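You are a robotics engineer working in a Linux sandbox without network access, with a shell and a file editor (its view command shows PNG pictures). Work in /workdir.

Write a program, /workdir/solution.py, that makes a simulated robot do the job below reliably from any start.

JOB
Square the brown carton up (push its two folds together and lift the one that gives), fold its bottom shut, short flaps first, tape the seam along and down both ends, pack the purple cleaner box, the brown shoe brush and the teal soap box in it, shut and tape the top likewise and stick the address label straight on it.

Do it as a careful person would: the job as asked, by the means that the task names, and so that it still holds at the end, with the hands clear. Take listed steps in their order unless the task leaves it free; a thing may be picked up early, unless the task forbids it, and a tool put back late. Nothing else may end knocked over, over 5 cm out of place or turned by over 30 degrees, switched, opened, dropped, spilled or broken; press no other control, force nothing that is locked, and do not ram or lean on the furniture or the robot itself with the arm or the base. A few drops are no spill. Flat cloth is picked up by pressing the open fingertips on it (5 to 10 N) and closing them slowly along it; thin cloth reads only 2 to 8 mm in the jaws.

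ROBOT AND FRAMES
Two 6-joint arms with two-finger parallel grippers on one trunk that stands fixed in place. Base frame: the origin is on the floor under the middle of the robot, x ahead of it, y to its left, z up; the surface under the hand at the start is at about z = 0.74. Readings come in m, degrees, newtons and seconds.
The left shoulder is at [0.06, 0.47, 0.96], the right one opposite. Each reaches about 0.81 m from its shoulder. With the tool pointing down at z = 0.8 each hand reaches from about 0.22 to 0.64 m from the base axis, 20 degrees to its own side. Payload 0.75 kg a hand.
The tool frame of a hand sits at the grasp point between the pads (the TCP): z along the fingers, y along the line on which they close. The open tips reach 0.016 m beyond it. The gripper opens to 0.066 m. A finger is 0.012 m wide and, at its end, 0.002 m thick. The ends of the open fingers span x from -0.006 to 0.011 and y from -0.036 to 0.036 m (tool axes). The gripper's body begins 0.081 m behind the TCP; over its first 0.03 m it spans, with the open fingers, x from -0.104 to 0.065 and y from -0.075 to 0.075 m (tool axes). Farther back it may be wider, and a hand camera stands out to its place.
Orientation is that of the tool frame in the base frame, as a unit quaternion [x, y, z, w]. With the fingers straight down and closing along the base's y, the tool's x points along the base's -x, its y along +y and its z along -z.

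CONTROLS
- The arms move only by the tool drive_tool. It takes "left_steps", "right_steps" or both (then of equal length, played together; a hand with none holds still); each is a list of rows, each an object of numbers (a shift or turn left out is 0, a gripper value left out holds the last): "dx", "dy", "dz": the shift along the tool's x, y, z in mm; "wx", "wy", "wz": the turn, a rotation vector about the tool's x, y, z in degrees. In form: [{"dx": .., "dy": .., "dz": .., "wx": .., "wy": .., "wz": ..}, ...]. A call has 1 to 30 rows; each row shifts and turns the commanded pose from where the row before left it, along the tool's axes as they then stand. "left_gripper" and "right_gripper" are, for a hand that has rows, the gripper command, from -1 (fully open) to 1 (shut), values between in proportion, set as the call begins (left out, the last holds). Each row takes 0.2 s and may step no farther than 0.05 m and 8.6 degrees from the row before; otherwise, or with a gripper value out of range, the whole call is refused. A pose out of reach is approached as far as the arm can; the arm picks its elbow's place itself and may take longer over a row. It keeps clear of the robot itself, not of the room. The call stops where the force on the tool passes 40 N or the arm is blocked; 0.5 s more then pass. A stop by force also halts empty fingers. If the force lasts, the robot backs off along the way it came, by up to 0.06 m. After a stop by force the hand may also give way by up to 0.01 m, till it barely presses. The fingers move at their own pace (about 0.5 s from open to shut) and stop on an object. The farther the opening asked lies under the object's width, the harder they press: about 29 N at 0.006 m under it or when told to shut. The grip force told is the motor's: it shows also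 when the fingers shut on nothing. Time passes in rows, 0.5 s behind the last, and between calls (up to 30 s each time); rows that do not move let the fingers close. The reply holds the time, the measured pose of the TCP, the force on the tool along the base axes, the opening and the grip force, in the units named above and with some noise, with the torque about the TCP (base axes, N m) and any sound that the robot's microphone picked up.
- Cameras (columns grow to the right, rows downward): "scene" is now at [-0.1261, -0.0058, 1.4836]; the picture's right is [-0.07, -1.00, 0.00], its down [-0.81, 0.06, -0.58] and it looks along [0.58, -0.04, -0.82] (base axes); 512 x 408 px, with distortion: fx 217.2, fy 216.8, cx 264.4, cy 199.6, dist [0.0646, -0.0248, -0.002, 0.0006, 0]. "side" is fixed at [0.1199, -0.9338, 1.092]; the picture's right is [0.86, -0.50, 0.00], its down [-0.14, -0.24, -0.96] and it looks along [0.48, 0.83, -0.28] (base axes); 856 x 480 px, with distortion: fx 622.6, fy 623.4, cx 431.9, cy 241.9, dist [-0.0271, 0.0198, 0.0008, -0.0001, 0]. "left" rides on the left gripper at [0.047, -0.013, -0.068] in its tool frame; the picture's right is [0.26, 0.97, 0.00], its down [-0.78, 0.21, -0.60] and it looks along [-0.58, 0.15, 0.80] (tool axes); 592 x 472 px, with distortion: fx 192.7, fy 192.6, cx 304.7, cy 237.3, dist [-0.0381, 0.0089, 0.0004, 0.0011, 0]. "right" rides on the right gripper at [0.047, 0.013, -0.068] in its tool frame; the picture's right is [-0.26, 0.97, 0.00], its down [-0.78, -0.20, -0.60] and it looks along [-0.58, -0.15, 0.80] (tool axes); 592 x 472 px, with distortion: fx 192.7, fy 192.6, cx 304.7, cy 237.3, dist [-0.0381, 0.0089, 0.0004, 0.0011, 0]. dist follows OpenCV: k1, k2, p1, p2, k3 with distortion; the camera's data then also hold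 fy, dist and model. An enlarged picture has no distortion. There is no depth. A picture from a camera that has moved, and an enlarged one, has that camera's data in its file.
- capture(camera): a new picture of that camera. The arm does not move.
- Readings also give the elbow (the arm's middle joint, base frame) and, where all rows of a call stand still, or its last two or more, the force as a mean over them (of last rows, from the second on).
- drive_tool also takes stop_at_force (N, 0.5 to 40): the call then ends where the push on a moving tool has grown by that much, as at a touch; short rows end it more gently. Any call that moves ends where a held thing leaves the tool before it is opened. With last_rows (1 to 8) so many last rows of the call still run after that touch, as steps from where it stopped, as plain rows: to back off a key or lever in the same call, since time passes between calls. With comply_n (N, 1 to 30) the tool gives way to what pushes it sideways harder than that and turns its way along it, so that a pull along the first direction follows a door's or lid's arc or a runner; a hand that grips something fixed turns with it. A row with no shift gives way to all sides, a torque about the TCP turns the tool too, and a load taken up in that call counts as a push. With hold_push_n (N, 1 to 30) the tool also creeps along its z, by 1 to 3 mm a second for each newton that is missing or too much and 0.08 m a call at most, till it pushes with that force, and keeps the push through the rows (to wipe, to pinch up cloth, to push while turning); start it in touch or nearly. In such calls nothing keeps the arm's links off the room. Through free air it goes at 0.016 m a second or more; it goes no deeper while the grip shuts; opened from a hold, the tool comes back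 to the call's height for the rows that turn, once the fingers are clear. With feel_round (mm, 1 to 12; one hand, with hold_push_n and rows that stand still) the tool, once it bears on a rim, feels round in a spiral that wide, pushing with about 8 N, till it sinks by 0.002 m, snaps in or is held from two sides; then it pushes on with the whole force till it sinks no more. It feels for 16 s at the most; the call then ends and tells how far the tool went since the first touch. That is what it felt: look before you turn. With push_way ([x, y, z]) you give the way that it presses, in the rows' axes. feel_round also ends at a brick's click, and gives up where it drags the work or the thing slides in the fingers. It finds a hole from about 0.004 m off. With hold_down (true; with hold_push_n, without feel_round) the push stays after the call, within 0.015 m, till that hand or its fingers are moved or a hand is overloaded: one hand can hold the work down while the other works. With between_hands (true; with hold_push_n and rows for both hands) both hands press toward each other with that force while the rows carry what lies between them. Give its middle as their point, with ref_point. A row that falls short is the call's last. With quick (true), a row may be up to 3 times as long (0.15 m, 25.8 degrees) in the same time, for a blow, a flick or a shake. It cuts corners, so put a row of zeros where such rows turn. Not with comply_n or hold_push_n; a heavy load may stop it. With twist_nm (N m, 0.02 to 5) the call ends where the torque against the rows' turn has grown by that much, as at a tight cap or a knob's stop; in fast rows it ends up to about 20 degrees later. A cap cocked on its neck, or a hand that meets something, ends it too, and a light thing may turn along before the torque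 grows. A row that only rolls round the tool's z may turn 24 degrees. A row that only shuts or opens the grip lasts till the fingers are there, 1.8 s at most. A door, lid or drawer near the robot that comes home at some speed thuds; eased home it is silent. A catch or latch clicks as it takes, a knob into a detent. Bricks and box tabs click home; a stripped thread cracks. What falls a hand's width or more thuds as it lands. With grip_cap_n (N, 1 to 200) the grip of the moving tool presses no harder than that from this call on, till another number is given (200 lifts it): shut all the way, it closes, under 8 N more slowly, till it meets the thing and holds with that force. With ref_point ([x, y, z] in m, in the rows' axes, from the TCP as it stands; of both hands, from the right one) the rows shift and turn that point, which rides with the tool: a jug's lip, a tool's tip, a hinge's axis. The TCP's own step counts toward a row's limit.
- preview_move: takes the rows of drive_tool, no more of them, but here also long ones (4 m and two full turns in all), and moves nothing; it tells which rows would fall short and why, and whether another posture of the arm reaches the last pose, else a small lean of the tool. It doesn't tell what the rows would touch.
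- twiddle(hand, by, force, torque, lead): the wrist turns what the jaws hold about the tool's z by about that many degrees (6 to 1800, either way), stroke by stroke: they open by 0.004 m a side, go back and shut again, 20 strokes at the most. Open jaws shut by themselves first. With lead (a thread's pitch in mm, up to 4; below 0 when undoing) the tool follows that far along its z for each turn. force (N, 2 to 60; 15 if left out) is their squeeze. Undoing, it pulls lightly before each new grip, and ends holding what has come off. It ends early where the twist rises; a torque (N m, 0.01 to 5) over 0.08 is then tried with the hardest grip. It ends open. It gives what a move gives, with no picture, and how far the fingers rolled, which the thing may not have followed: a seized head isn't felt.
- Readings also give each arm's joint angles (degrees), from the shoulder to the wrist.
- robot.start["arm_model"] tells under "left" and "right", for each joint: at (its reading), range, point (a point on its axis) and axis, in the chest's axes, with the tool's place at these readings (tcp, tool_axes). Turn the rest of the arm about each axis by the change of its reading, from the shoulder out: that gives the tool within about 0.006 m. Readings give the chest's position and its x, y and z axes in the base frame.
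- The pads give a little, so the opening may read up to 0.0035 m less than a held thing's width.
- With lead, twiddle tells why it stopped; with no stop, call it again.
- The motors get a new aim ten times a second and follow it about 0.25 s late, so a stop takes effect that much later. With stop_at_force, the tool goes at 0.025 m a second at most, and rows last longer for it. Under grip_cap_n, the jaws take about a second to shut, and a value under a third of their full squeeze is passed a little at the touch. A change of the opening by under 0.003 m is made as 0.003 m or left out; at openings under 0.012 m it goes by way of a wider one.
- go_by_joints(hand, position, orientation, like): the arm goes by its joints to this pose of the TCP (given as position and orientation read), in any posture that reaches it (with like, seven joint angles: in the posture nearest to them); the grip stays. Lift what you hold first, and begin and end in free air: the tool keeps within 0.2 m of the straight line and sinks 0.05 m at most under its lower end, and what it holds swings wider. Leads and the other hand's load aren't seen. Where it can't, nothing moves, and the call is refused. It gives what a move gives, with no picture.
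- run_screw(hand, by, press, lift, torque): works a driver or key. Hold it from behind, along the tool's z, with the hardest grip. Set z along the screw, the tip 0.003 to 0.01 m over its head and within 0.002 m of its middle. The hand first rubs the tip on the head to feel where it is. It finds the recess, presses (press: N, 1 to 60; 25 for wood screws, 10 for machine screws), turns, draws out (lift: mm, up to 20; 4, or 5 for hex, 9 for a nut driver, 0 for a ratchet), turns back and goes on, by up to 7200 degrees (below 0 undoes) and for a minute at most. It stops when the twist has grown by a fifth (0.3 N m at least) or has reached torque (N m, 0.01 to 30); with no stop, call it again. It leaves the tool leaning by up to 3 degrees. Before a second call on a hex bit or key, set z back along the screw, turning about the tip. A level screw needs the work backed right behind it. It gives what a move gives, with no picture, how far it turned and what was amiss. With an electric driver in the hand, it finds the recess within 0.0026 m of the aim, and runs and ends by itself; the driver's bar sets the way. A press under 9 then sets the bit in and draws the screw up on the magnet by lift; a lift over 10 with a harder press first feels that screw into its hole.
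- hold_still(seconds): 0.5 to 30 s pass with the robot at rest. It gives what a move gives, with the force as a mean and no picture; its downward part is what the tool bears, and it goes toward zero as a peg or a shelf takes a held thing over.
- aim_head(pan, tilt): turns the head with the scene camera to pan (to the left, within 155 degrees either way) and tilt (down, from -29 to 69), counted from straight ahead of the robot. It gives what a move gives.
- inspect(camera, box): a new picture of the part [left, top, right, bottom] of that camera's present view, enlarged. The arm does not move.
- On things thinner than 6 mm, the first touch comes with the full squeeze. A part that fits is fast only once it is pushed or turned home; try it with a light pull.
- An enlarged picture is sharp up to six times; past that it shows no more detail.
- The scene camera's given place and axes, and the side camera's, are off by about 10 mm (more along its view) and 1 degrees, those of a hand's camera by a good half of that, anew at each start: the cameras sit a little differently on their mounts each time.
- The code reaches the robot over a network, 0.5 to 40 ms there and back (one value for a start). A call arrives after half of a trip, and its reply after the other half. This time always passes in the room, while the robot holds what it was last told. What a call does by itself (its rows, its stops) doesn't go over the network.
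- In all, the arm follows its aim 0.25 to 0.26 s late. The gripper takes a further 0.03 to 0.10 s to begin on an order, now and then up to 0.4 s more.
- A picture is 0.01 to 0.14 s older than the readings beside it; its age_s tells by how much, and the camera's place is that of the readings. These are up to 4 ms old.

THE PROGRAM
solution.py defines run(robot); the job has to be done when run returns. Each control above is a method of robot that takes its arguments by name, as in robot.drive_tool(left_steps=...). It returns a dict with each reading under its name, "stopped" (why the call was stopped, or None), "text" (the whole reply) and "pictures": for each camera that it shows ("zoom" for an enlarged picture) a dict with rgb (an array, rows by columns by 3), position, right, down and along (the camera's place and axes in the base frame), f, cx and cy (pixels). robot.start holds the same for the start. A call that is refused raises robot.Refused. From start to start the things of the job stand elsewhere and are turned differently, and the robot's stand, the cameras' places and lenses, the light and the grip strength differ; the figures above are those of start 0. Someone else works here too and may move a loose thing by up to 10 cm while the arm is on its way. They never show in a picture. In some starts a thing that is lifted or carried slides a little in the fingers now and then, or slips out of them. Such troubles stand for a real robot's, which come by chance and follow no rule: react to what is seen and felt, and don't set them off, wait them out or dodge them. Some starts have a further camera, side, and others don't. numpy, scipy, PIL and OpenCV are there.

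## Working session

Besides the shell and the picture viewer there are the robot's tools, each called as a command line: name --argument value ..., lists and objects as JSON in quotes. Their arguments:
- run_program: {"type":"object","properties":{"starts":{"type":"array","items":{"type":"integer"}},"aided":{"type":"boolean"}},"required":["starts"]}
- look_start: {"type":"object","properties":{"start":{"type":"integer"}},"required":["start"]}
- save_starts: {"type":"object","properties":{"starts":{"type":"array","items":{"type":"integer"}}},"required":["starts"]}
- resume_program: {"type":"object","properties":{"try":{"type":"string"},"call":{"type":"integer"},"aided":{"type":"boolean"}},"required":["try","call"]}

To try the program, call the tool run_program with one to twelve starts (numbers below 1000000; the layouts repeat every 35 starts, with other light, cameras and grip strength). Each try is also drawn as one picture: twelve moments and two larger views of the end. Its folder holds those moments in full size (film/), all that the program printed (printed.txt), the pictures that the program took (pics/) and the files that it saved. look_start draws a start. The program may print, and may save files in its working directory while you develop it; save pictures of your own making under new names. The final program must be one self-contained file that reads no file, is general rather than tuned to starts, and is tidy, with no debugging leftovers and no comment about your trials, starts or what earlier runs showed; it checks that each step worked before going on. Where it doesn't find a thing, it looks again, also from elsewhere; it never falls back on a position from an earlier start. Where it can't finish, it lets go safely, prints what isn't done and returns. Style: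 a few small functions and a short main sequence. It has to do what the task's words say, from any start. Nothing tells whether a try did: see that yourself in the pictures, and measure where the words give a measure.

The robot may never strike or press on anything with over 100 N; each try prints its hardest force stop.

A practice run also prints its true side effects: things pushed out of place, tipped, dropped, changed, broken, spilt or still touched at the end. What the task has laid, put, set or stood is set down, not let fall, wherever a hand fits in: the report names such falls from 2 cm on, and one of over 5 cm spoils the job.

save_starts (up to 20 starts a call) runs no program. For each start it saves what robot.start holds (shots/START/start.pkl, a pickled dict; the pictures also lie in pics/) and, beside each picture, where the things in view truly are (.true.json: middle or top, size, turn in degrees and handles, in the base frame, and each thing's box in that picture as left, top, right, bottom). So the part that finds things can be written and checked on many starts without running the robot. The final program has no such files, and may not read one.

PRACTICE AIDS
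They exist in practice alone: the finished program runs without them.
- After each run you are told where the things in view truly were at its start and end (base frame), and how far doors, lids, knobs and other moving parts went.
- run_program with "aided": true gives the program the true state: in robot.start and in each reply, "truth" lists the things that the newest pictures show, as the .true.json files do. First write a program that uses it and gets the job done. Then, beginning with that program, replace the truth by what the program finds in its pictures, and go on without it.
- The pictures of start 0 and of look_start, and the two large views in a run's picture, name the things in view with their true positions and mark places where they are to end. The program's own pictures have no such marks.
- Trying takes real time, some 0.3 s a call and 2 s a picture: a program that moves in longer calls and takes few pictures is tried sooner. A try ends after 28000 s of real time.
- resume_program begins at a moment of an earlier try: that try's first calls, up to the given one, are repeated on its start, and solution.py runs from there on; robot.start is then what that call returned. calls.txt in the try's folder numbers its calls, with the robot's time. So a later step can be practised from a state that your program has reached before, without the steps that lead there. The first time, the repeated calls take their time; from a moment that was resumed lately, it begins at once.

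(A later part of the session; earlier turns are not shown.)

run_program --starts '[2170,2171,2172,2174,2175,2177,2178,2181,2183,2187,2188,2191]'

```text
start 2170: the program ran to its end; ended at 1237 s after 876 calls; force stops 0; side effects: none; picture: runs/109_start2170/film.png
truly, at the start (base frame, m): purple cleaner box middle [0.281, -0.059, 0.761], turned -85.0 degrees; brown carton inside top [0.478, -0.213, 0.818], turned -77.0 degrees; brown shoe brush middle [0.365, 0.099, 0.756], turned -15.0 degrees; teal soap box middle [0.4, -0.028, 0.754], turned -51.0 degrees; address label middle [0.6, 0.016, 0.815], turned -89.0 degrees; brown carton back bottom flap middle [0.469, -0.369, 0.751], turned to 0.0 degrees (shut 90.0, open 0.0); brown carton right bottom flap middle [0.481, -0.403, 0.744], turned to -0.0 degrees (shut 90.0, open 0.0); brown carton back wall middle [0.551, -0.35, 0.751], turned to 178.0 degrees (shut 90.0, open 0.0); brown carton right wall middle [0.559, -0.385, 0.744], turned to 2.0 degrees (shut 90.0, open 0.0); brown carton front bottom flap middle [0.435, -0.223, 0.742], turned to 0.0 degrees (shut 90.0, open 0.0); brown carton left bottom flap middle [0.431, -0.188, 0.748], turned to 0.0 degrees (shut 90.0, open 0.0); red tape gun middle [0.474, -0.584, 0.769], turned 11.0 degrees; brown carton back top flap middle [0.632, -0.331, 0.751], turned to 0.0 degrees (shut 90.0, open 0.0); brown carton right top flap middle [0.636, -0.366, 0.744], turned to -0.0 degrees (shut 90.0, open 0.0); brown carton left wall middle [0.509, -0.17, 0.748], turned to 2.0 degrees (shut 90.0, open 0.0); brown carton left top flap middle [0.587, -0.152, 0.748], turned to 0.0 degrees (shut 90.0, open 0.0)
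truly, at the end (base frame, m): brown carton middle [0.335, -0.134, 0.787], turned 161.0 degrees; purple cleaner box middle [0.338, -0.106, 0.768], turned -19.0 degrees; brown carton inside top [0.361, -0.061, 0.748], turned 161.0 degrees; brown shoe brush middle [0.316, -0.03, 0.764], turned -20.0 degrees; teal soap box middle [0.42, -0.068, 0.761], turned -20.0 degrees; address label middle [0.34, -0.094, 0.836], turned -106.0 degrees; folded teal t-shirt middle [0.428, 0.363, 0.771], turned -89.0 degrees; brown carton front top flap middle [0.348, -0.098, 0.833], turned to 89.4 degrees (shut 90.0, open 0.0); folded teal t-shirt middle [0.431, 0.367, 0.75], turned -91.0 degrees; brown carton left top flap middle [0.429, -0.086, 0.829], turned to 89.7 degrees (shut 90.0, open 0.0); brown carton right top flap middle [0.29, -0.036, 0.829], turned to 89.7 degrees (shut 90.0, open 0.0); brown carton back top flap middle [0.371, -0.024, 0.833], turned to 89.5 degrees (shut 90.0, open 0.0); brown carton back wall middle [0.384, 0.012, 0.787], turned to 91.0 degrees (shut 90.0, open 0.0); brown carton front bottom flap middle [0.348, -0.098, 0.742], turned to 90.0 degrees (shut 90.0, open 0.0); brown carton right wall middle [0.254, -0.024, 0.787], turned to 89.0 degrees (shut 90.0, open 0.0); brown carton left wall middle [0.465, -0.097, 0.787], turned to 89.0 degrees (shut 90.0, open 0.0)
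truly, parts that move: brown carton back bottom flap turns from 90 (shut) to 0 (open) degrees: 0 at the start, -1.5 to 90.9 on the way, 90 at the end; brown carton right bottom flap turns from 90 (shut) to 0 (open) degrees: -0 at the start, -11.5 to 158.8 on the way, 89.7 at the end; brown carton back wall turns from 90 (shut) to 0 (open) degrees: 178 at the start, 45 to 178 on the way, 91 at the end; brown carton right wall turns from 90 (shut) to 0 (open) degrees: 2 at the start, 2 to 135 on the way, 89 at the end; brown carton front bottom flap turns from 90 (shut) to 0 (open) degrees: 0 at the start, -1.5 to 90.6 on the way, 90 at the end; brown carton left bottom flap turns from 90 (shut) to 0 (open) degrees: 0 at the start, -6.2 to 159 on the way, 89.7 at the end; brown carton back top flap turns from 90 (shut) to 0 (open) degrees: 0 at the start, -85.8 to 90.3 on the way, 89.5 at the end; brown carton right top flap turns from 90 (shut) to 0 (open) degrees: -0 at the start, -0 to 117.2 on the way, 89.7 at the end
seal_bottom: tape is missing on the seam
seal_top: tape is missing on the seam

start 2171: the program ran to its end; ended at 910 s after 641 calls; force stops 0; side effects: none; picture: runs/109_start2171/film.png
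truly, at the start (base frame, m): brown carton middle [0.447, -0.051, 0.742], turned -87.0 degrees; purple cleaner box middle [0.304, 0.179, 0.761], turned -91.0 degrees; brown carton inside top [0.408, -0.053, 0.818], turned -87.0 degrees; brown shoe brush middle [0.367, 0.182, 0.756], turned -89.0 degrees; teal soap box middle [0.458, 0.2, 0.754], turned -96.0 degrees; address label middle [0.563, 0.175, 0.815], turned -77.0 degrees; label feeder middle [0.6, 0.183, 0.777], turned -77.0 degrees; brown carton left bottom flap middle [0.366, -0.02, 0.748], turned to 0.0 degrees (shut 90.0, open 0.0); brown carton left wall middle [0.445, -0.016, 0.748], turned to 2.0 degrees (shut 90.0, open 0.0); brown carton front bottom flap middle [0.364, -0.055, 0.742], turned to 0.0 degrees (shut 90.0, open 0.0); brown carton left top flap middle [0.525, -0.011, 0.748], turned to 0.0 degrees (shut 90.0, open 0.0); brown carton back bottom flap middle [0.372, -0.205, 0.751], turned to 0.0 degrees (shut 90.0, open 0.0); brown carton front top flap middle [0.531, -0.046, 0.742], turned to 0.0 degrees (shut 90.0, open 0.0); brown carton back wall middle [0.456, -0.201, 0.751], turned to 178.0 degrees (shut 90.0, open 0.0); folded teal t-shirt middle [0.428, 0.513, 0.771], turned -89.0 degrees; folded teal t-shirt middle [0.431, 0.517, 0.75], turned -91.0 degrees
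truly, at the end (base frame, m): brown carton middle [0.395, -0.162, 0.787], turned 164.0 degrees; purple cleaner box middle [0.406, -0.138, 0.768], turned 165.0 degrees; brown carton inside top [0.416, -0.088, 0.748], turned 164.0 degrees; brown shoe brush middle [0.375, -0.059, 0.764], turned -16.0 degrees; teal soap box middle [0.476, -0.092, 0.761], turned -18.0 degrees; address label middle [0.404, -0.125, 0.835], turned -104.0 degrees; red tape gun middle [0.425, -0.379, 0.769], turned 22.0 degrees; brown carton front top flap middle [0.405, -0.125, 0.833], turned to 89.8 degrees (shut 90.0, open 0.0); brown carton right top flap middle [0.345, -0.067, 0.829], turned to 89.7 degrees (shut 90.0, open 0.0); yellow knob middle [0.313, -0.582, 0.75], turned 90.0 degrees; folded teal t-shirt middle [0.428, 0.513, 0.771], turned -89.0 degrees; brown carton left top flap middle [0.486, -0.109, 0.829], turned to 89.7 degrees (shut 90.0, open 0.0); red toe brush middle [0.404, -0.635, 0.786], turned -90.0 degrees; brown carton right wall middle [0.308, -0.056, 0.787], turned to 88.9 degrees (shut 90.0, open 0.0); folded teal t-shirt middle [0.431, 0.517, 0.75], turned -91.0 degrees; brown carton front bottom flap middle [0.405, -0.125, 0.742], turned to 90.0 degrees (shut 90.0, open 0.0)
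truly, parts that move: brown carton left bottom flap turns from 90 (shut) to 0 (open) degrees: 0 at the start, -9.1 to 158.7 on the way, 89.7 at the end; brown carton left wall turns from 90 (shut) to 0 (open) degrees: 2 at the start, 2 to 135 on the way, 88.9 at the end; brown carton front bottom flap turns from 90 (shut) to 0 (open) degrees: 0 at the start, 0 to 90.7 on the way, 90 at the end; brown carton left top flap turns from 90 (shut) to 0 (open) degrees: 0 at the start, 0 to 118.7 on the way, 89.7 at the end; brown carton back bottom flap turns from 90 (shut) to 0 (open) degrees: 0 at the start, -1.2 to 90.9 on the way, 90 at the end; brown carton front top flap turns from 90 (shut) to 0 (open) degrees: 0 at the start, -90.5 to 90.3 on the way, 89.8 at the end; brown carton back wall turns from 90 (shut) to 0 (open) degrees: 178 at the start, 45 to 178 on the way, 91.1 at the end; brown carton back top flap turns from 90 (shut) to 0 (open) degrees: 0 at the start, -82.3 to 90.3 on the way, 90 at the end

start 2172: the program ran to its end; ended at 963 s after 685 calls; force stops 0; side effects: none; picture: runs/109_start2172/film.png
truly, at the start (base frame, m): brown carton middle [0.441, -0.065, 0.742], turned -88.0 degrees; purple cleaner box middle [0.305, 0.14, 0.761], turned 95.0 degrees; brown carton inside top [0.401, -0.066, 0.818], turned -88.0 degrees; brown shoe brush middle [0.37, 0.12, 0.756], turned -86.0 degrees; teal soap box middle [0.449, 0.149, 0.754], turned -88.0 degrees; address label middle [0.518, 0.157, 0.815], turned -93.0 degrees; brown carton left bottom flap middle [0.36, -0.032, 0.748], turned to 0.0 degrees (shut 90.0, open 0.0); brown carton front bottom flap middle [0.357, -0.067, 0.742], turned to 0.0 degrees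 (shut 90.0, open 0.0); brown carton back bottom flap middle [0.361, -0.217, 0.751], turned to 0.0 degrees (shut 90.0, open 0.0); brown carton left wall middle [0.44, -0.029, 0.748], turned to 2.0 degrees (shut 90.0, open 0.0); label feeder middle [0.556, 0.155, 0.777], turned -93.0 degrees; brown carton right bottom flap middle [0.366, -0.252, 0.744], turned to -0.0 degrees (shut 90.0, open 0.0); brown carton back wall middle [0.445, -0.214, 0.751], turned to 178.0 degrees (shut 90.0, open 0.0); brown carton left top flap middle [0.52, -0.027, 0.748], turned to 0.0 degrees (shut 90.0, open 0.0); brown carton front top flap middle [0.524, -0.062, 0.742], turned to 0.0 degrees (shut 90.0, open 0.0); folded teal t-shirt middle [0.428, 0.463, 0.771], turned -89.0 degrees
truly, at the end (base frame, m): brown carton middle [0.414, -0.153, 0.787], turned 169.0 degrees; purple cleaner box middle [0.42, -0.126, 0.768], turned -9.0 degrees; brown carton inside top [0.428, -0.077, 0.748], turned 169.0 degrees; brown shoe brush middle [0.383, -0.053, 0.764], turned -10.0 degrees; teal soap box middle [0.486, -0.075, 0.761], turned -10.0 degrees; address label middle [0.422, -0.116, 0.836], turned -99.0 degrees; folded teal t-shirt middle [0.428, 0.463, 0.771], turned -89.0 degrees; brown carton front top flap middle [0.421, -0.115, 0.834], turned to 89.2 degrees (shut 90.0, open 0.0); red tape gun middle [0.491, -0.4, 0.769], turned 18.0 degrees; folded teal t-shirt middle [0.431, 0.467, 0.75], turned -91.0 degrees; brown carton right top flap middle [0.355, -0.063, 0.829], turned to 89.7 degrees (shut 90.0, open 0.0); brown carton right wall middle [0.318, -0.057, 0.787], turned to 89.6 degrees (shut 90.0, open 0.0); label feeder middle [0.556, 0.155, 0.777], turned -93.0 degrees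; yellow knob middle [0.313, -0.632, 0.75], turned 90.0 degrees; brown carton left top flap middle [0.5, -0.091, 0.829], turned to 89.7 degrees (shut 90.0, open 0.0); brown carton front bottom flap middle [0.421, -0.115, 0.742], turned to 90.0 degrees (shut 90.0, open 0.0)
truly, parts that move: brown carton left bottom flap turns from 90 (shut) to 0 (open) degrees: 0 at the start, -8.7 to 158.3 on the way, 89.7 at the end; brown carton front bottom flap turns from 90 (shut) to 0 (open) degrees: 0 at the start, -1.4 to 90.7 on the way, 90 at the end; brown carton back bottom flap turns from 90 (shut) to 0 (open) degrees: 0 at the start, -1.5 to 90.7 on the way, 90 at the end; brown carton left wall turns from 90 (shut) to 0 (open) degrees: 2 at the start, 2 to 135 on the way, 89.6 at the end; brown carton right bottom flap turns from 90 (shut) to 0 (open) degrees: -0 at the start, -9.8 to 159.2 on the way, 89.7 at the end; brown carton back wall turns from 90 (shut) to 0 (open) degrees: 178 at the start, 45 to 178 on the way, 90.4 at the end; brown carton left top flap turns from 90 (shut) to 0 (open) degrees: 0 at the start, 0 to 120.7 on the way, 89.7 at the end; brown carton front top flap turns from 90 (shut) to 0 (open) degrees: 0 at the start, -90.1 to 90.3 on the way, 89.2 at the end

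start 2174: the program ran to its end; ended at 940 s after 668 calls; force stops 0; side effects: none; picture: runs/109_start2174/film.png
truly, at the start (base frame, m): brown carton middle [0.444, -0.171, 0.742], turned -88.0 degrees; purple cleaner box middle [0.288, 0.049, 0.761], turned -88.0 degrees; brown carton inside top [0.404, -0.172, 0.818], turned -88.0 degrees; brown shoe brush middle [0.443, 0.05, 0.756], turned -116.0 degrees; teal soap box middle [0.404, 0.187, 0.754], turned 155.0 degrees; address label middle [0.551, 0.049, 0.815], turned -108.0 degrees; brown carton left bottom flap middle [0.363, -0.138, 0.748], turned to 0.0 degrees (shut 90.0, open 0.0); brown carton front bottom flap middle [0.36, -0.174, 0.742], turned to 0.0 degrees (shut 90.0, open 0.0); brown carton left wall middle [0.443, -0.136, 0.748], turned to 2.0 degrees (shut 90.0, open 0.0); brown carton back bottom flap middle [0.365, -0.324, 0.751], turned to 0.0 degrees (shut 90.0, open 0.0); brown carton back wall middle [0.449, -0.321, 0.751], turned to 178.0 degrees (shut 90.0, open 0.0); brown carton left top flap middle [0.523, -0.134, 0.748], turned to 0.0 degrees (shut 90.0, open 0.0); brown carton front top flap middle [0.528, -0.169, 0.742], turned to 0.0 degrees (shut 90.0, open 0.0); brown carton back top flap middle [0.532, -0.318, 0.751], turned to 0.0 degrees (shut 90.0, open 0.0); label feeder middle [0.587, 0.037, 0.777], turned -108.0 degrees; folded teal t-shirt middle [0.428, 0.413, 0.771], turned -89.0 degrees
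truly, at the end (base frame, m): brown carton middle [0.409, -0.159, 0.787], turned 166.0 degrees; purple cleaner box middle [0.379, -0.113, 0.768], turned -18.0 degrees; brown carton inside top [0.428, -0.084, 0.748], turned 166.0 degrees; brown shoe brush middle [0.386, -0.05, 0.764], turned -14.0 degrees; teal soap box middle [0.486, -0.078, 0.761], turned 165.0 degrees; address label middle [0.419, -0.12, 0.835], turned -103.0 degrees; folded teal t-shirt middle [0.428, 0.413, 0.771], turned -89.0 degrees; brown carton front top flap middle [0.418, -0.122, 0.833], turned to 89.7 degrees (shut 90.0, open 0.0); folded teal t-shirt middle [0.431, 0.417, 0.75], turned -91.0 degrees; brown carton right top flap middle [0.355, -0.065, 0.829], turned to 89.8 degrees (shut 90.0, open 0.0); brown carton left top flap middle [0.498, -0.103, 0.829], turned to 89.8 degrees (shut 90.0, open 0.0); brown carton right wall middle [0.318, -0.056, 0.787], turned to 88.9 degrees (shut 90.0, open 0.0); brown carton front bottom flap middle [0.418, -0.122, 0.742], turned to 90.0 degrees (shut 90.0, open 0.0); brown carton back top flap middle [0.435, -0.046, 0.833], turned to 90.1 degrees (shut 90.0, open 0.0); red tape gun middle [0.533, -0.518, 0.769], turned -1.0 degrees; brown carton back wall middle [0.444, -0.009, 0.787], turned to 91.1 degrees (shut 90.0, open 0.0)
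truly, parts that move: brown carton left bottom flap turns from 90 (shut) to 0 (open) degrees: 0 at the start, -9 to 158.6 on the way, 89.7 at the end; brown carton front bottom flap turns from 90 (shut) to 0 (open) degrees: 0 at the start, -1.4 to 90.7 on the way, 90 at the end; brown carton left wall turns from 90 (shut) to 0 (open) degrees: 2 at the start, 2 to 135 on the way, 88.9 at the end; brown carton back bottom flap turns from 90 (shut) to 0 (open) degrees: 0 at the start, -1.5 to 90.9 on the way, 90 at the end; brown carton back wall turns from 90 (shut) to 0 (open) degrees: 178 at the start, 45 to 178 on the way, 91.1 at the end; brown carton left top flap turns from 90 (shut) to 0 (open) degrees: 0 at the start, 0 to 121.5 on the way, 89.8 at the end; brown carton front top flap turns from 90 (shut) to 0 (open) degrees: 0 at the start, -89.9 to 90.3 on the way, 89.7 at the end; brown carton back top flap turns from 90 (shut) to 0 (open) degrees: 0 at the start, -89.6 to 90.3 on the way, 90.1 at the end

start 2175: the program ran to its end; ended at 897 s after 648 calls; force stops 0; side effects: none; picture: runs/109_start2175/film.png
truly, at the start (base frame, m): brown carton middle [0.474, -0.001, 0.742], turned -88.0 degrees; purple cleaner box middle [0.288, 0.168, 0.761], turned -93.0 degrees; brown carton inside top [0.434, -0.002, 0.818], turned -88.0 degrees; brown shoe brush middle [0.436, 0.203, 0.756], turned -80.0 degrees; teal soap box middle [0.297, 0.042, 0.754], turned -168.0 degrees; address label middle [0.595, 0.175, 0.815], turned -94.0 degrees; brown carton back bottom flap middle [0.394, -0.153, 0.751], turned to 0.0 degrees (shut 90.0, open 0.0); brown carton front bottom flap middle [0.39, -0.003, 0.742], turned to 0.0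 degrees (shut 90.0, open 0.0); brown carton left bottom flap middle [0.393, 0.032, 0.748], turned to 0.0 degrees (shut 90.0, open 0.0); brown carton back wall middle [0.478, -0.151, 0.751], turned to 178.0 degrees (shut 90.0, open 0.0); brown carton left wall middle [0.473, 0.034, 0.748], turned to 2.0 degrees (shut 90.0, open 0.0); brown carton back top flap middle [0.561, -0.149, 0.751], turned to 0.0 degrees (shut 90.0, open 0.0); brown carton front top flap middle [0.557, 0.001, 0.742], turned to 0.0 degrees (shut 90.0, open 0.0); brown carton left top flap middle [0.553, 0.036, 0.748], turned to 0.0 degrees (shut 90.0, open 0.0); folded teal t-shirt middle [0.428, 0.513, 0.771], turned -89.0 degrees; folded teal t-shirt middle [0.431, 0.517, 0.75], turned -91.0 degrees
truly, at the end (base frame, m): brown carton middle [0.409, -0.137, 0.787], turned 165.0 degrees; purple cleaner box middle [0.421, -0.107, 0.768], turned -14.0 degrees; brown carton inside top [0.429, -0.063, 0.748], turned 165.0 degrees; brown shoe brush middle [0.39, -0.034, 0.764], turned -16.0 degrees; teal soap box middle [0.49, -0.062, 0.761], turned 163.0 degrees; address label middle [0.418, -0.101, 0.835], turned -104.0 degrees; red tape gun middle [0.431, -0.381, 0.769], turned -5.0 degrees; brown carton front top flap middle [0.419, -0.1, 0.833], turned to 89.7 degrees (shut 90.0, open 0.0); yellow knob middle [0.313, -0.582, 0.75], turned 90.0 degrees; folded teal t-shirt middle [0.428, 0.513, 0.771], turned -89.0 degrees; brown carton right top flap middle [0.357, -0.043, 0.829], turned to 89.9 degrees (shut 90.0, open 0.0); red toe brush middle [0.404, -0.635, 0.786], turned -90.0 degrees; folded teal t-shirt middle [0.431, 0.517, 0.75], turned -91.0 degrees; brown carton back top flap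 middle [0.437, -0.025, 0.833], turned to 90.2 degrees (shut 90.0, open 0.0); brown carton left top flap middle [0.499, -0.083, 0.829], turned to 89.9 degrees (shut 90.0, open 0.0); brown carton right wall middle [0.32, -0.033, 0.787], turned to 89.0 degrees (shut 90.0, open 0.0)
truly, parts that move: brown carton back bottom flap turns from 90 (shut) to 0 (open) degrees: 0 at the start, -1.5 to 91 on the way, 90 at the end; brown carton front bottom flap turns from 90 (shut) to 0 (open) degrees: 0 at the start, -1.5 to 90.7 on the way, 90 at the end; brown carton left bottom flap turns from 90 (shut) to 0 (open) degrees: 0 at the start, -7.2 to 158.8 on the way, 89.7 at the end; brown carton back wall turns from 90 (shut) to 0 (open) degrees: 178 at the start, 45 to 178 on the way, 91 at the end; brown carton left wall turns from 90 (shut) to 0 (open) degrees: 2 at the start, 2 to 135 on the way, 89 at the end; brown carton back top flap turns from 90 (shut) to 0 (open) degrees: 0 at the start, -84.5 to 90.3 on the way, 90.2 at the end; brown carton front top flap turns from 90 (shut) to 0 (open) degrees: 0 at the start, -90.7 to 90.3 on the way, 89.7 at the end; brown carton left top flap turns from 90 (shut) to 0 (open) degrees: 0 at the start, 0 to 120.5 on the way, 89.9 at the end

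start 2177: the program ran to its end; ended at 935 s after 666 calls; force stops 0; side effects: none; picture: runs/109_start2177/film.png
truly, at the start (base frame, m): brown carton middle [0.427, -0.095, 0.742], turned -79.0 degrees; purple cleaner box middle [0.294, 0.14, 0.761], turned -81.0 degrees; brown carton inside top [0.389, -0.103, 0.818], turned -79.0 degrees; brown shoe brush middle [0.407, 0.169, 0.756], turned -98.0 degrees; teal soap box middle [0.482, 0.084, 0.754], turned -77.0 degrees; address label middle [0.567, 0.118, 0.815], turned -86.0 degrees; brown carton front bottom flap middle [0.345, -0.112, 0.742], turned to 0.0 degrees (shut 90.0, open 0.0); brown carton left bottom flap middle [0.342, -0.077, 0.748], turned to 0.0 degrees (shut 90.0, open 0.0); brown carton back bottom flap middle [0.374, -0.259, 0.751], turned to 0.0 degrees (shut 90.0, open 0.0); brown carton left wall middle [0.42, -0.061, 0.748], turned to 2.0 degrees (shut 90.0, open 0.0); brown carton right bottom flap middle [0.385, -0.292, 0.744], turned to -0.0 degrees (shut 90.0, open 0.0); brown carton back wall middle [0.457, -0.242, 0.751], turned to 178.0 degrees (shut 90.0, open 0.0); brown carton left top flap middle [0.499, -0.045, 0.748], turned to 0.0 degrees (shut 90.0, open 0.0); label feeder middle [0.605, 0.121, 0.777], turned -86.0 degrees; brown carton front top flap middle [0.51, -0.079, 0.742], turned to 0.0 degrees (shut 90.0, open 0.0); brown carton back top flap middle [0.539, -0.226, 0.751], turned to 0.0 degrees (shut 90.0, open 0.0)
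truly, at the end (base frame, m): brown carton middle [0.396, -0.167, 0.787], turned 163.0 degrees; purple cleaner box middle [0.401, -0.139, 0.768], turned -16.0 degrees; brown carton inside top [0.418, -0.094, 0.748], turned 163.0 degrees; brown shoe brush middle [0.368, -0.062, 0.764], turned -17.0 degrees; teal soap box middle [0.468, -0.096, 0.761], turned -18.0 degrees; address label middle [0.404, -0.131, 0.835], turned -106.0 degrees; red tape gun middle [0.421, -0.414, 0.769], turned 16.0 degrees; brown carton front top flap middle [0.407, -0.13, 0.833], turned to 89.6 degrees (shut 90.0, open 0.0); folded teal t-shirt middle [0.428, 0.463, 0.771], turned -89.0 degrees; brown carton right top flap middle [0.346, -0.072, 0.829], turned to 89.8 degrees (shut 90.0, open 0.0); folded teal t-shirt middle [0.431, 0.467, 0.75], turned -91.0 degrees; brown carton left top flap middle [0.487, -0.115, 0.829], turned to 89.8 degrees (shut 90.0, open 0.0); brown carton right wall middle [0.31, -0.061, 0.787], turned to 89.2 degrees (shut 90.0, open 0.0); brown carton back top flap middle [0.427, -0.056, 0.833], turned to 90.1 degrees (shut 90.0, open 0.0); brown carton front bottom flap middle [0.407, -0.13, 0.742], turned to 90.0 degrees (shut 90.0, open 0.0); yellow knob middle [0.313, -0.632, 0.75], turned 90.0 degrees
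truly, parts that move: brown carton front bottom flap turns from 90 (shut) to 0 (open) degrees: 0 at the start, -1.5 to 90.6 on the way, 90 at the end; brown carton left bottom flap turns from 90 (shut) to 0 (open) degrees: 0 at the start, -6.2 to 158.2 on the way, 89.7 at the end; brown carton back bottom flap turns from 90 (shut) to 0 (open) degrees: 0 at the start, -1.5 to 90.9 on the way, 90 at the end; brown carton left wall turns from 90 (shut) to 0 (open) degrees: 2 at the start, 2 to 135 on the way, 89.2 at the end; brown carton right bottom flap turns from 90 (shut) to 0 (open) degrees: -0 at the start, -7.1 to 158.5 on the way, 89.7 at the end; brown carton back wall turns from 90 (shut) to 0 (open) degrees: 178 at the start, 45 to 178 on the way, 90.8 at the end; brown carton left top flap turns from 90 (shut) to 0 (open) degrees: 0 at the start, 0 to 118.8 on the way, 89.8 at the end; brown carton front top flap turns from 90 (shut) to 0 (open) degrees: 0 at the start, -87.8 to 90.3 on the way, 89.6 at the end
park: the fingertips feel nothing

start 2178: the program ran to its end; ended at 897 s after 642 calls; force stops 0; side effects: none; picture: runs/109_start2178/film.png
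truly, at the start (base frame, m): brown carton middle [0.456, -0.091, 0.742], turned -116.0 degrees; purple cleaner box middle [0.308, 0.15, 0.761], turned -91.0 degrees; brown carton inside top [0.421, -0.074, 0.818], turned -116.0 degrees; brown shoe brush middle [0.376, 0.128, 0.756], turned -94.0 degrees; teal soap box middle [0.45, 0.195, 0.754], turned -84.0 degrees; address label middle [0.552, 0.175, 0.815], turned -75.0 degrees; brown carton back bottom flap middle [0.314, -0.188, 0.751], turned to 0.0 degrees (shut 90.0, open 0.0); brown carton front bottom flap middle [0.381, -0.054, 0.742], turned to 0.0 degrees (shut 90.0, open 0.0); brown carton back wall middle [0.39, -0.226, 0.751], turned to 178.0 degrees (shut 90.0, open 0.0); brown carton left bottom flap middle [0.4, -0.024, 0.748], turned to 0.0 degrees (shut 90.0, open 0.0); brown carton left wall middle [0.472, -0.06, 0.748], turned to 2.0 degrees (shut 90.0, open 0.0); brown carton back top flap middle [0.465, -0.263, 0.751], turned to 0.0 degrees (shut 90.0, open 0.0); label feeder middle [0.589, 0.184, 0.777], turned -75.0 degrees; brown carton front top flap middle [0.531, -0.129, 0.742], turned to 0.0 degrees (shut 90.0, open 0.0); brown carton left top flap middle [0.544, -0.096, 0.748], turned to 0.0 degrees (shut 90.0, open 0.0); folded teal t-shirt middle [0.428, 0.513, 0.771], turned -89.0 degrees
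truly, at the end (base frame, m): brown carton middle [0.405, -0.156, 0.787], turned 164.0 degrees; purple cleaner box middle [0.413, -0.13, 0.768], turned -15.0 degrees; brown carton inside top [0.426, -0.082, 0.748], turned 164.0 degrees; brown shoe brush middle [0.386, -0.054, 0.764], turned -17.0 degrees; teal soap box middle [0.493, -0.086, 0.761], turned -14.0 degrees; address label middle [0.418, -0.117, 0.835], turned -105.0 degrees; brown carton front top flap middle [0.415, -0.12, 0.833], turned to 89.8 degrees (shut 90.0, open 0.0); red tape gun middle [0.491, -0.405, 0.769], turned 18.0 degrees; yellow knob middle [0.313, -0.582, 0.75], turned 90.0 degrees; brown carton right top flap middle [0.355, -0.063, 0.829], turned to 89.8 degrees (shut 90.0, open 0.0); folded teal t-shirt middle [0.428, 0.513, 0.771], turned -89.0 degrees; red toe brush middle [0.404, -0.635, 0.786], turned -90.0 degrees; folded teal t-shirt middle [0.431, 0.517, 0.75], turned -91.0 degrees; brown carton right wall middle [0.318, -0.052, 0.787], turned to 90.1 degrees (shut 90.0, open 0.0); brown carton left top flap middle [0.497, -0.102, 0.829], turned to 89.8 degrees (shut 90.0, open 0.0); brown carton front bottom flap middle [0.415, -0.12, 0.742], turned to 90.0 degrees (shut 90.0, open 0.0)
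truly, parts that move: brown carton back bottom flap turns from 90 (shut) to 0 (open) degrees: 0 at the start, -1.4 to 90.7 on the way, 90 at the end; brown carton front bottom flap turns from 90 (shut) to 0 (open) degrees: 0 at the start, -2.2 to 90.7 on the way, 90 at the end; brown carton back wall turns from 90 (shut) to 0 (open) degrees: 178 at the start, 45 to 178 on the way, 89.9 at the end; brown carton left bottom flap turns from 90 (shut) to 0 (open) degrees: 0 at the start, -10.5 to 158.8 on the way, 89.7 at the end; brown carton left wall turns from 90 (shut) to 0 (open) degrees: 2 at the start, 2 to 135 on the way, 90.1 at the end; brown carton back top flap turns from 90 (shut) to 0 (open) degrees: 0 at the start, -86.8 to 90.3 on the way, 90.2 at the end; brown carton front top flap turns from 90 (shut) to 0 (open) degrees: 0 at the start, -86.6 to 90.3 on the way, 89.8 at the end; brown carton left top flap turns from 90 (shut) to 0 (open) degrees: 0 at the start, 0 to 118.6 on the way, 89.8 at the end

start 2181: the program ran to its end; ended at 1136 s after 978 calls; force stops 0; side effects: none; picture: runs/109_start2181/film.png
truly, at the start (base frame, m): brown carton middle [0.429, -0.056, 0.742], turned -101.0 degrees; purple cleaner box middle [0.327, 0.147, 0.761], turned 82.0 degrees; brown carton inside top [0.39, -0.048, 0.818], turned -101.0 degrees; brown shoe brush middle [0.44, 0.273, 0.756], turned 158.0 degrees; teal soap box middle [0.441, 0.135, 0.754], turned -132.0 degrees; address label middle [0.56, 0.193, 0.815], turned -79.0 degrees; brown carton front bottom flap middle [0.346, -0.04, 0.742], turned to 0.0 degrees (shut 90.0, open 0.0); brown carton left bottom flap middle [0.357, -0.006, 0.748], turned to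 0.0 degrees (shut 90.0, open 0.0); label feeder middle [0.597, 0.2, 0.777], turned -79.0 degrees; brown carton back bottom flap middle [0.319, -0.188, 0.751], turned to 0.0 degrees (shut 90.0, open 0.0); brown carton right bottom flap middle [0.316, -0.223, 0.744], turned to -0.0 degrees (shut 90.0, open 0.0); brown carton left wall middle [0.435, -0.021, 0.748], turned to 2.0 degrees (shut 90.0, open 0.0); brown carton back wall middle [0.401, -0.203, 0.751], turned to 178.0 degrees (shut 90.0, open 0.0); folded teal t-shirt middle [0.428, 0.513, 0.771], turned -89.0 degrees; brown carton left top flap middle [0.514, -0.036, 0.748], turned to 0.0 degrees (shut 90.0, open 0.0); brown carton front top flap middle [0.511, -0.071, 0.742], turned to 0.0 degrees (shut 90.0, open 0.0)
truly, at the end (base frame, m): brown carton middle [0.347, -0.177, 0.861], turned -17.0 degrees; purple cleaner box middle [0.4, 0.36, 0.761], turned -179.0 degrees; brown carton inside top [0.37, -0.103, 0.901], turned -17.0 degrees; brown shoe brush middle [0.277, 0.657, 0.756], turned 91.0 degrees; teal soap box middle [0.542, 0.337, 0.754], turned -89.0 degrees; address label middle [0.56, 0.193, 0.815], turned -79.0 degrees; brown carton front bottom flap middle [0.355, -0.152, 0.935], turned to 42.7 degrees (shut 90.0, open 0.0); brown carton left bottom flap middle [0.298, -0.08, 0.899], turned to 95.8 degrees (shut 90.0, open 0.0); brown carton right bottom flap middle [0.438, -0.126, 0.899], turned to 95.7 degrees (shut 90.0, open 0.0); brown carton front top flap middle [0.347, -0.178, 0.778], turned to -0.5 degrees (shut 90.0, open 0.0); brown carton back bottom flap middle [0.38, -0.058, 0.929], turned to 54.4 degrees (shut 90.0, open 0.0); brown carton left wall middle [0.261, -0.07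, 0.861], turned to 91.3 degrees (shut 90.0, open 0.0); brown carton right wall middle [0.475, -0.136, 0.861], turned to 91.3 degrees (shut 90.0, open 0.0); yellow knob middle [0.313, -0.582, 0.75], turned 90.0 degrees; brown carton back wall middle [0.389, -0.029, 0.861], turned to 88.7 degrees (shut 90.0, open 0.0); folded teal t-shirt middle [0.428, 0.513, 0.771], turned -89.0 degrees
truly, parts that move: brown carton front bottom flap turns from 90 (shut) to 0 (open) degrees: 0 at the start, -0.8 to 90.6 on the way, 42.7 at the end; brown carton left bottom flap turns from 90 (shut) to 0 (open) degrees: 0 at the start, -7.8 to 158.5 on the way, 95.8 at the end; brown carton back bottom flap turns from 90 (shut) to 0 (open) degrees: 0 at the start, -1.7 to 92.1 on the way, 54.4 at the end; brown carton right bottom flap turns from 90 (shut) to 0 (open) degrees: -0 at the start, -6.6 to 158.4 on the way, 95.7 at the end; brown carton left wall turns from 90 (shut) to 0 (open) degrees: 2 at the start, 2 to 135 on the way, 91.3 at the end; brown carton back wall turns from 90 (shut) to 0 (open) degrees: 178 at the start, 45 to 178 on the way, 88.7 at the end; brown carton left top flap turns from 90 (shut) to 0 (open) degrees: 0 at the start, -2.7 to 1.4 on the way, -1.4 at the end; brown carton front top flap turns from 90 (shut) to 0 (open) degrees: 0 at the start, -10.7 to 2.9 on the way, -0.5 at the end
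seal_bottom: tape is missing on the near end and the seam
seal_bottom: tape is missing on the near end and the seam
seal_bottom: tape is missing on the near end and the seam
seal_bottom: stopped in row 8 (right hand): the held thing left the tool; the commanded po
seal_bottom: tape is missing on the near end and the seam
seal_bottom: the tape gun is not to be seen
Not done: shut and tape the bottom; turn it over; open the top; pack the cleaner box; pack

start 2183: the program ran to its end; ended at 1286 s after 920 calls; force stops 1, the hardest at 40 N; side effects: none; picture: runs/109_start2183/film.png
truly, at the start (base frame, m): brown carton middle [0.43, -0.14, 0.742], turned -74.0 degrees; purple cleaner box middle [0.335, 0.04, 0.761], turned -155.0 degrees; brown carton inside top [0.392, -0.151, 0.818], turned -74.0 degrees; brown shoe brush middle [0.345, 0.166, 0.756], turned 56.0 degrees; teal soap box middle [0.446, 0.072, 0.754], turned -89.0 degrees; address label middle [0.555, 0.068, 0.815], turned -73.0 degrees; brown carton front bottom flap middle [0.349, -0.163, 0.742], turned to 0.0 degrees (shut 90.0, open 0.0); brown carton left bottom flap middle [0.343, -0.128, 0.748], turned to 0.0 degrees (shut 90.0, open 0.0); brown carton left wall middle [0.42, -0.107, 0.748], turned to 2.0 degrees (shut 90.0, open 0.0); brown carton back bottom flap middle [0.39, -0.307, 0.751], turned to 0.0 degrees (shut 90.0, open 0.0); brown carton back wall middle [0.47, -0.285, 0.751], turned to 178.0 degrees (shut 90.0, open 0.0); brown carton left top flap middle [0.497, -0.085, 0.748], turned to 0.0 degrees (shut 90.0, open 0.0); brown carton front top flap middle [0.511, -0.118, 0.742], turned to 0.0 degrees (shut 90.0, open 0.0); brown carton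 back top flap middle [0.551, -0.262, 0.751], turned to 0.0 degrees (shut 90.0, open 0.0); label feeder middle [0.591, 0.079, 0.777], turned -73.0 degrees; red tape gun middle [0.442, -0.485, 0.769], turned 5.0 degrees
truly, at the end (base frame, m): brown carton middle [0.433, -0.139, 0.787], turned 176.0 degrees; purple cleaner box middle [0.429, -0.11, 0.768], turned 178.0 degrees; brown carton inside top [0.439, -0.063, 0.748], turned 176.0 degrees; brown shoe brush middle [0.389, -0.043, 0.764], turned 176.0 degrees; teal soap box middle [0.499, -0.053, 0.761], turned -5.0 degrees; address label middle [0.435, -0.099, 0.835], turned -92.0 degrees; folded teal t-shirt middle [0.428, 0.413, 0.771], turned -89.0 degrees; red tape gun middle [0.447, -0.475, 0.769], turned 8.0 degrees; folded teal t-shirt middle [0.431, 0.417, 0.75], turned -91.0 degrees; brown carton front top flap middle [0.436, -0.101, 0.833], turned to 89.7 degrees (shut 90.0, open 0.0); brown carton right top flap middle [0.365, -0.057, 0.829], turned to 89.7 degrees (shut 90.0, open 0.0); brown carton right wall middle [0.327, -0.055, 0.787], turned to 89.6 degrees (shut 90.0, open 0.0); brown carton back wall middle [0.443, 0.014, 0.787], turned to 90.4 degrees (shut 90.0, open 0.0); brown carton back top flap middle [0.441, -0.024, 0.833], turned to 89.9 degrees (shut 90.0, open 0.0); brown carton front bottom flap middle [0.436, -0.101, 0.742], turned to 90.0 degrees (shut 90.0, open 0.0); brown carton left top flap middle [0.512, -0.068, 0.829], turned to 89.7 degrees (shut 90.0, open 0.0)
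truly, parts that move: brown carton front bottom flap turns from 90 (shut) to 0 (open) degrees: 0 at the start, -1.4 to 91.1 on the way, 90 at the end; brown carton left bottom flap turns from 90 (shut) to 0 (open) degrees: 0 at the start, -9.1 to 158.5 on the way, 89.7 at the end; brown carton left wall turns from 90 (shut) to 0 (open) degrees: 2 at the start, 2 to 135 on the way, 89.6 at the end; brown carton back bottom flap turns from 90 (shut) to 0 (open) degrees: 0 at the start, -1.5 to 91.3 on the way, 90 at the end; brown carton back wall turns from 90 (shut) to 0 (open) degrees: 178 at the start, 45 to 178 on the way, 90.4 at the end; brown carton left top flap turns from 90 (shut) to 0 (open) degrees: 0 at the start, 0 to 120.6 on the way, 89.7 at the end; brown carton front top flap turns from 90 (shut) to 0 (open) degrees: 0 at the start, -92.3 to 90.3 on the way, 89.7 at the end; brown carton back top flap turns from 90 (shut) to 0 (open) degrees: 0 at the start, -83.9 to 90.3 on the way, 89.9 at the end
park: a finger has come down on the cleaner box
square_up: stopped in row 10 (right hand): the force on the tool passed its limit at 40 N 
seal_bottom: tape is missing on the seam
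seal_top: tape is missing on the near end

start 2187: the program ran to its end; ended at 948 s after 668 calls; force stops 0; side effects: none; picture: runs/109_start2187/film.png
truly, at the start (base frame, m): brown carton middle [0.453, -0.094, 0.742], turned -89.0 degrees; purple cleaner box middle [0.323, 0.135, 0.761], turned -77.0 degrees; brown carton inside top [0.413, -0.095, 0.818], turned -89.0 degrees; brown shoe brush middle [0.459, 0.23, 0.756], turned 70.0 degrees; teal soap box middle [0.457, 0.108, 0.754], turned -114.0 degrees; address label middle [0.544, 0.139, 0.815], turned -87.0 degrees; brown carton back bottom flap middle [0.371, -0.245, 0.751], turned to 0.0 degrees (shut 90.0, open 0.0); brown carton back wall middle [0.455, -0.244, 0.751], turned to 178.0 degrees (shut 90.0, open 0.0); brown carton front bottom flap middle [0.369, -0.095, 0.742], turned to 0.0 degrees (shut 90.0, open 0.0); brown carton left bottom flap middle [0.372, -0.06, 0.748], turned to 0.0 degrees (shut 90.0, open 0.0); brown carton left wall middle [0.452, -0.059, 0.748], turned to 2.0 degrees (shut 90.0, open 0.0); label feeder middle [0.582, 0.141, 0.777], turned -87.0 degrees; brown carton back top flap middle [0.539, -0.243, 0.751], turned to 0.0 degrees (shut 90.0, open 0.0); brown carton front top flap middle [0.537, -0.093, 0.742], turned to 0.0 degrees (shut 90.0, open 0.0); brown carton left top flap middle [0.532, -0.058, 0.748], turned to 0.0 degrees (shut 90.0, open 0.0); red tape gun middle [0.486, -0.434, 0.769], turned 13.0 degrees
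truly, at the end (base frame, m): brown carton middle [0.412, -0.146, 0.787], turned 170.0 degrees; purple cleaner box middle [0.414, -0.113, 0.768], turned -10.0 degrees; brown carton inside top [0.425, -0.071, 0.748], turned 170.0 degrees; brown shoe brush middle [0.383, -0.039, 0.764], turned -10.0 degrees; teal soap box middle [0.49, -0.061, 0.761], turned 171.0 degrees; address label middle [0.422, -0.105, 0.836], turned -98.0 degrees; folded teal t-shirt middle [0.428, 0.463, 0.771], turned -89.0 degrees; brown carton front top flap middle [0.418, -0.109, 0.833], turned to 89.7 degrees (shut 90.0, open 0.0); red tape gun middle [0.494, -0.427, 0.769], turned 13.0 degrees; folded teal t-shirt middle [0.431, 0.467, 0.75], turned -91.0 degrees; brown carton right top flap middle [0.351, -0.057, 0.829], turned to 89.8 degrees (shut 90.0, open 0.0); yellow knob middle [0.313, -0.632, 0.75], turned 90.0 degrees; brown carton back wall middle [0.435, 0.006, 0.787], turned to 91.2 degrees (shut 90.0, open 0.0); brown carton back top flap middle [0.429, -0.032, 0.833], turned to 90.1 degrees (shut 90.0, open 0.0); brown carton right wall middle [0.313, -0.051, 0.787], turned to 88.8 degrees (shut 90.0, open 0.0); brown carton left top flap middle [0.496, -0.084, 0.829], turned to 89.8 degrees (shut 90.0, open 0.0)
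truly, parts that move: brown carton back bottom flap turns from 90 (shut) to 0 (open) degrees: 0 at the start, -1.1 to 90.8 on the way, 90 at the end; brown carton back wall turns from 90 (shut) to 0 (open) degrees: 178 at the start, 45 to 178 on the way, 91.2 at the end; brown carton front bottom flap turns from 90 (shut) to 0 (open) degrees: 0 at the start, -1.8 to 90.6 on the way, 90 at the end; brown carton left bottom flap turns from 90 (shut) to 0 (open) degrees: 0 at the start, -7.2 to 158.7 on the way, 89.7 at the end; brown carton left wall turns from 90 (shut) to 0 (open) degrees: 2 at the start, 2 to 135 on the way, 88.8 at the end; brown carton back top flap turns from 90 (shut) to 0 (open) degrees: 0 at the start, -90 to 90.3 on the way, 90.1 at the end; brown carton front top flap turns from 90 (shut) to 0 (open) degrees: 0 at the start, -88 to 90.3 on the way, 89.7 at the end; brown carton left top flap turns from 90 (shut) to 0 (open) degrees: 0 at the start, 0 to 117.6 on the way, 89.8 at the end

start 2188: the program ran to its end; ended at 1077 s after 815 calls; force stops 1, the hardest at 46 N; side effects: pk gun on the floor; picture: runs/109_start2188/film.png
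truly, at the start (base frame, m): brown carton middle [0.396, -0.125, 0.742], turned -82.0 degrees; purple cleaner box middle [0.293, 0.104, 0.761], turned -81.0 degrees; brown carton inside top [0.357, -0.131, 0.818], turned -82.0 degrees; brown shoe brush middle [0.371, 0.085, 0.756], turned -92.0 degrees; teal soap box middle [0.458, 0.179, 0.754], turned 92.0 degrees; address label middle [0.544, 0.152, 0.815], turned -91.0 degrees; brown carton left bottom flap middle [0.312, -0.102, 0.748], turned to 0.0 degrees (shut 90.0, open 0.0); brown carton front bottom flap middle [0.313, -0.137, 0.742], turned to 0.0 degrees (shut 90.0, open 0.0); brown carton left wall middle [0.391, -0.091, 0.748], turned to 2.0 degrees (shut 90.0, open 0.0); brown carton back bottom flap middle [0.334, -0.286, 0.751], turned to 0.0 degrees (shut 90.0, open 0.0); brown carton left top flap middle [0.47, -0.08, 0.748], turned to 0.0 degrees (shut 90.0, open 0.0); label feeder middle [0.582, 0.152, 0.777], turned -91.0 degrees; brown carton back wall middle [0.417, -0.274, 0.751], turned to 178.0 degrees (shut 90.0, open 0.0); brown carton front top flap middle [0.479, -0.114, 0.742], turned to 0.0 degrees (shut 90.0, open 0.0); brown carton right bottom flap middle [0.343, -0.32, 0.744], turned to -0.0 degrees (shut 90.0, open 0.0); brown carton back top flap middle [0.5, -0.262, 0.751], turned to 0.0 degrees (shut 90.0, open 0.0)
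truly, at the end (base frame, m): brown carton middle [0.287, -0.097, 0.787], turned 179.0 degrees; purple cleaner box middle [0.291, -0.071, 0.768], turned -3.0 degrees; brown carton inside top [0.289, -0.02, 0.748], turned 179.0 degrees; brown shoe brush middle [0.246, -0.004, 0.764], turned -2.0 degrees; teal soap box middle [0.34, -0.009, 0.761], turned 180.0 degrees; address label middle [0.544, 0.152, 0.815], turned -91.0 degrees; brown carton back top flap middle [0.287, 0.018, 0.834], turned to 89.4 degrees (shut 90.0, open 0.0); brown carton back wall middle [0.288, 0.057, 0.788], turned to 90.9 degrees (shut 90.0, open 0.0); folded teal t-shirt middle [0.428, 0.463, 0.771], turned -89.0 degrees; brown carton front top flap middle [0.288, -0.059, 0.833], turned to 89.6 degrees (shut 90.0, open 0.0); brown carton right top flap middle [0.214, -0.019, 0.83], turned to 89.7 degrees (shut 90.0, open 0.0); folded teal t-shirt middle [0.431, 0.467, 0.75], turned -91.0 degrees; brown carton left top flap middle [0.361, -0.022, 0.83], turned to 89.7 degrees (shut 90.0, open 0.0); yellow knob middle [0.313, -0.632, 0.75], turned 90.0 degrees; brown carton back bottom flap middle [0.287, 0.018, 0.742], turned to 89.8 degrees (shut 90.0, open 0.0); brown carton left wall middle [0.399, -0.022, 0.788], turned to 89.1 degrees (shut 90.0, open 0.0)
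truly, parts that move: brown carton left bottom flap turns from 90 (shut) to 0 (open) degrees: 0 at the start, -7.3 to 158.7 on the way, 89.7 at the end; brown carton front bottom flap turns from 90 (shut) to 0 (open) degrees: 0 at the start, -1.2 to 90.5 on the way, 89.8 at the end; brown carton left wall turns from 90 (shut) to 0 (open) degrees: 2 at the start, 2 to 135 on the way, 89.1 at the end; brown carton back bottom flap turns from 90 (shut) to 0 (open) degrees: 0 at the start, -0.7 to 90.5 on the way, 89.8 at the end; brown carton left top flap turns from 90 (shut) to 0 (open) degrees: 0 at the start, 0 to 117 on the way, 89.7 at the end; brown carton back wall turns from 90 (shut) to 0 (open) degrees: 178 at the start, 45 to 178 on the way, 90.9 at the end; brown carton front top flap turns from 90 (shut) to 0 (open) degrees: 0 at the start, -87.4 to 90.3 on the way, 89.6 at the end; brown carton right bottom flap turns from 90 (shut) to 0 (open) degrees: -0 at the start, -6.4 to 158.4 on the way, 89.7 at the end
park: stopped in row 1 (left hand): the force on the tool passed its limit at 46 N (the re
seal_bottom: the carton is not to be seen
seal_top: the tape gun is held up
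While letting go: a pose is out of reach
While letting go: a pose is out of reach
While letting go: a pose is out of reach
While letting go: a pose is out of reach
While letting go: a pose is out of reach
While letting go: a pose is out of reach
While letting go: a pose is out of reach
While letting go: a pose is out of reach
seal_top: the tape gun is not to be seen
seal_top: the tape gun is not to be seen
seal_top: the tape gun is not to be seen
seal_top: the tape gun is not to be seen
seal_top: the tape gun is not to be seen
Not done: shut and tape the top; take the label; stick it on; press it down

start 2191: the program ran to its end; ended at 964 s after 688 calls; force stops 1, the hardest at 40 N; side effects: none; picture: runs/109_start2191/film.png
truly, at the start (base frame, m): brown carton middle [0.416, -0.056, 0.742], turned -104.0 degrees; purple cleaner box middle [0.285, 0.131, 0.761], turned 86.0 degrees; brown carton inside top [0.377, -0.046, 0.818], turned -104.0 degrees; brown shoe brush middle [0.441, 0.234, 0.756], turned 113.0 degrees; teal soap box middle [0.432, 0.114, 0.754], turned -93.0 degrees; address label middle [0.546, 0.143, 0.815], turned -108.0 degrees; folded teal t-shirt middle [0.428, 0.463, 0.771], turned -89.0 degrees; folded teal t-shirt middle [0.431, 0.467, 0.75], turned -91.0 degrees; label feeder middle [0.582, 0.132, 0.777], turned -108.0 degrees; brown carton back bottom flap middle [0.298, -0.181, 0.751], turned to 0.0 degrees (shut 90.0, open 0.0); brown carton front bottom flap middle [0.334, -0.035, 0.742], turned to 0.0 degrees (shut 90.0, open 0.0); brown carton left bottom flap middle [0.346, -0.002, 0.748], turned to 0.0 degrees (shut 90.0, open 0.0); brown carton back wall middle [0.379, -0.201, 0.751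], turned to 178.0 degrees (shut 90.0, open 0.0); brown carton left wall middle [0.424, -0.022, 0.748], turned to 2.0 degrees (shut 90.0, open 0.0); brown carton back top flap middle [0.461, -0.221, 0.751], turned to 0.0 degrees (shut 90.0, open 0.0); brown carton left top flap middle [0.502, -0.041, 0.748], turned to 0.0 degrees (shut 90.0, open 0.0)
truly, at the end (base frame, m): brown carton middle [0.4, -0.137, 0.787], turned 166.0 degrees; purple cleaner box middle [0.415, -0.108, 0.768], turned 168.0 degrees; brown carton inside top [0.419, -0.063, 0.748], turned 166.0 degrees; brown shoe brush middle [0.382, -0.033, 0.764], turned -16.0 degrees; teal soap box middle [0.483, -0.057, 0.761], turned 165.0 degrees; address label middle [0.411, -0.102, 0.835], turned -106.0 degrees; red tape gun middle [0.424, -0.44, 0.769], turned 13.0 degrees; folded teal t-shirt middle [0.428, 0.463, 0.771], turned -89.0 degrees; brown carton front top flap middle [0.41, -0.1, 0.833], turned to 89.7 degrees (shut 90.0, open 0.0); folded teal t-shirt middle [0.431, 0.467, 0.75], turned -91.0 degrees; brown carton right top flap middle [0.347, -0.044, 0.829], turned to 89.9 degrees (shut 90.0, open 0.0); brown carton back top flap middle [0.427, -0.025, 0.833], turned to 90.2 degrees (shut 90.0, open 0.0); brown carton back wall middle [0.436, 0.012, 0.787], turned to 90.8 degrees (shut 90.0, open 0.0); yellow knob middle [0.313, -0.632, 0.75], turned 90.0 degrees; brown carton right wall middle [0.31, -0.035, 0.787], turned to 89.2 degrees (shut 90.0, open 0.0); brown carton left top flap middle [0.49, -0.081, 0.829], turned to 89.9 degrees (shut 90.0, open 0.0)
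truly, parts that move: brown carton back bottom flap turns from 90 (shut) to 0 (open) degrees: 0 at the start, -3.8 to 90.8 on the way, 90 at the end; brown carton front bottom flap turns from 90 (shut) to 0 (open) degrees: 0 at the start, -0.6 to 90.7 on the way, 90 at the end; brown carton left bottom flap turns from 90 (shut) to 0 (open) degrees: 0 at the start, -12.5 to 158.8 on the way, 89.7 at the end; brown carton back wall turns from 90 (shut) to 0 (open) degrees: 178 at the start, 45 to 178 on the way, 90.8 at the end; brown carton left wall turns from 90 (shut) to 0 (open) degrees: 2 at the start, 2 to 135 on the way, 89.2 at the end; brown carton back top flap turns from 90 (shut) to 0 (open) degrees: 0 at the start, -85.3 to 90.3 on the way, 90.2 at the end; brown carton left top flap turns from 90 (shut) to 0 (open) degrees: 0 at the start, 0 to 120.6 on the way, 89.9 at the end; brown carton front top flap turns from 90 (shut) to 0 (open) degrees: 0 at the start, -88.3 to 90.3 on the way, 89.7 at the end
park: stopped in row 7 (left hand): the held thing left the tool; the commanded pose is no
square_up: stopped in row 2 (right hand): the force on the tool passed its limit at 40 N (
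pack: stopped in row 6 (left hand): the held thing left the tool; the commanded pose is no
```

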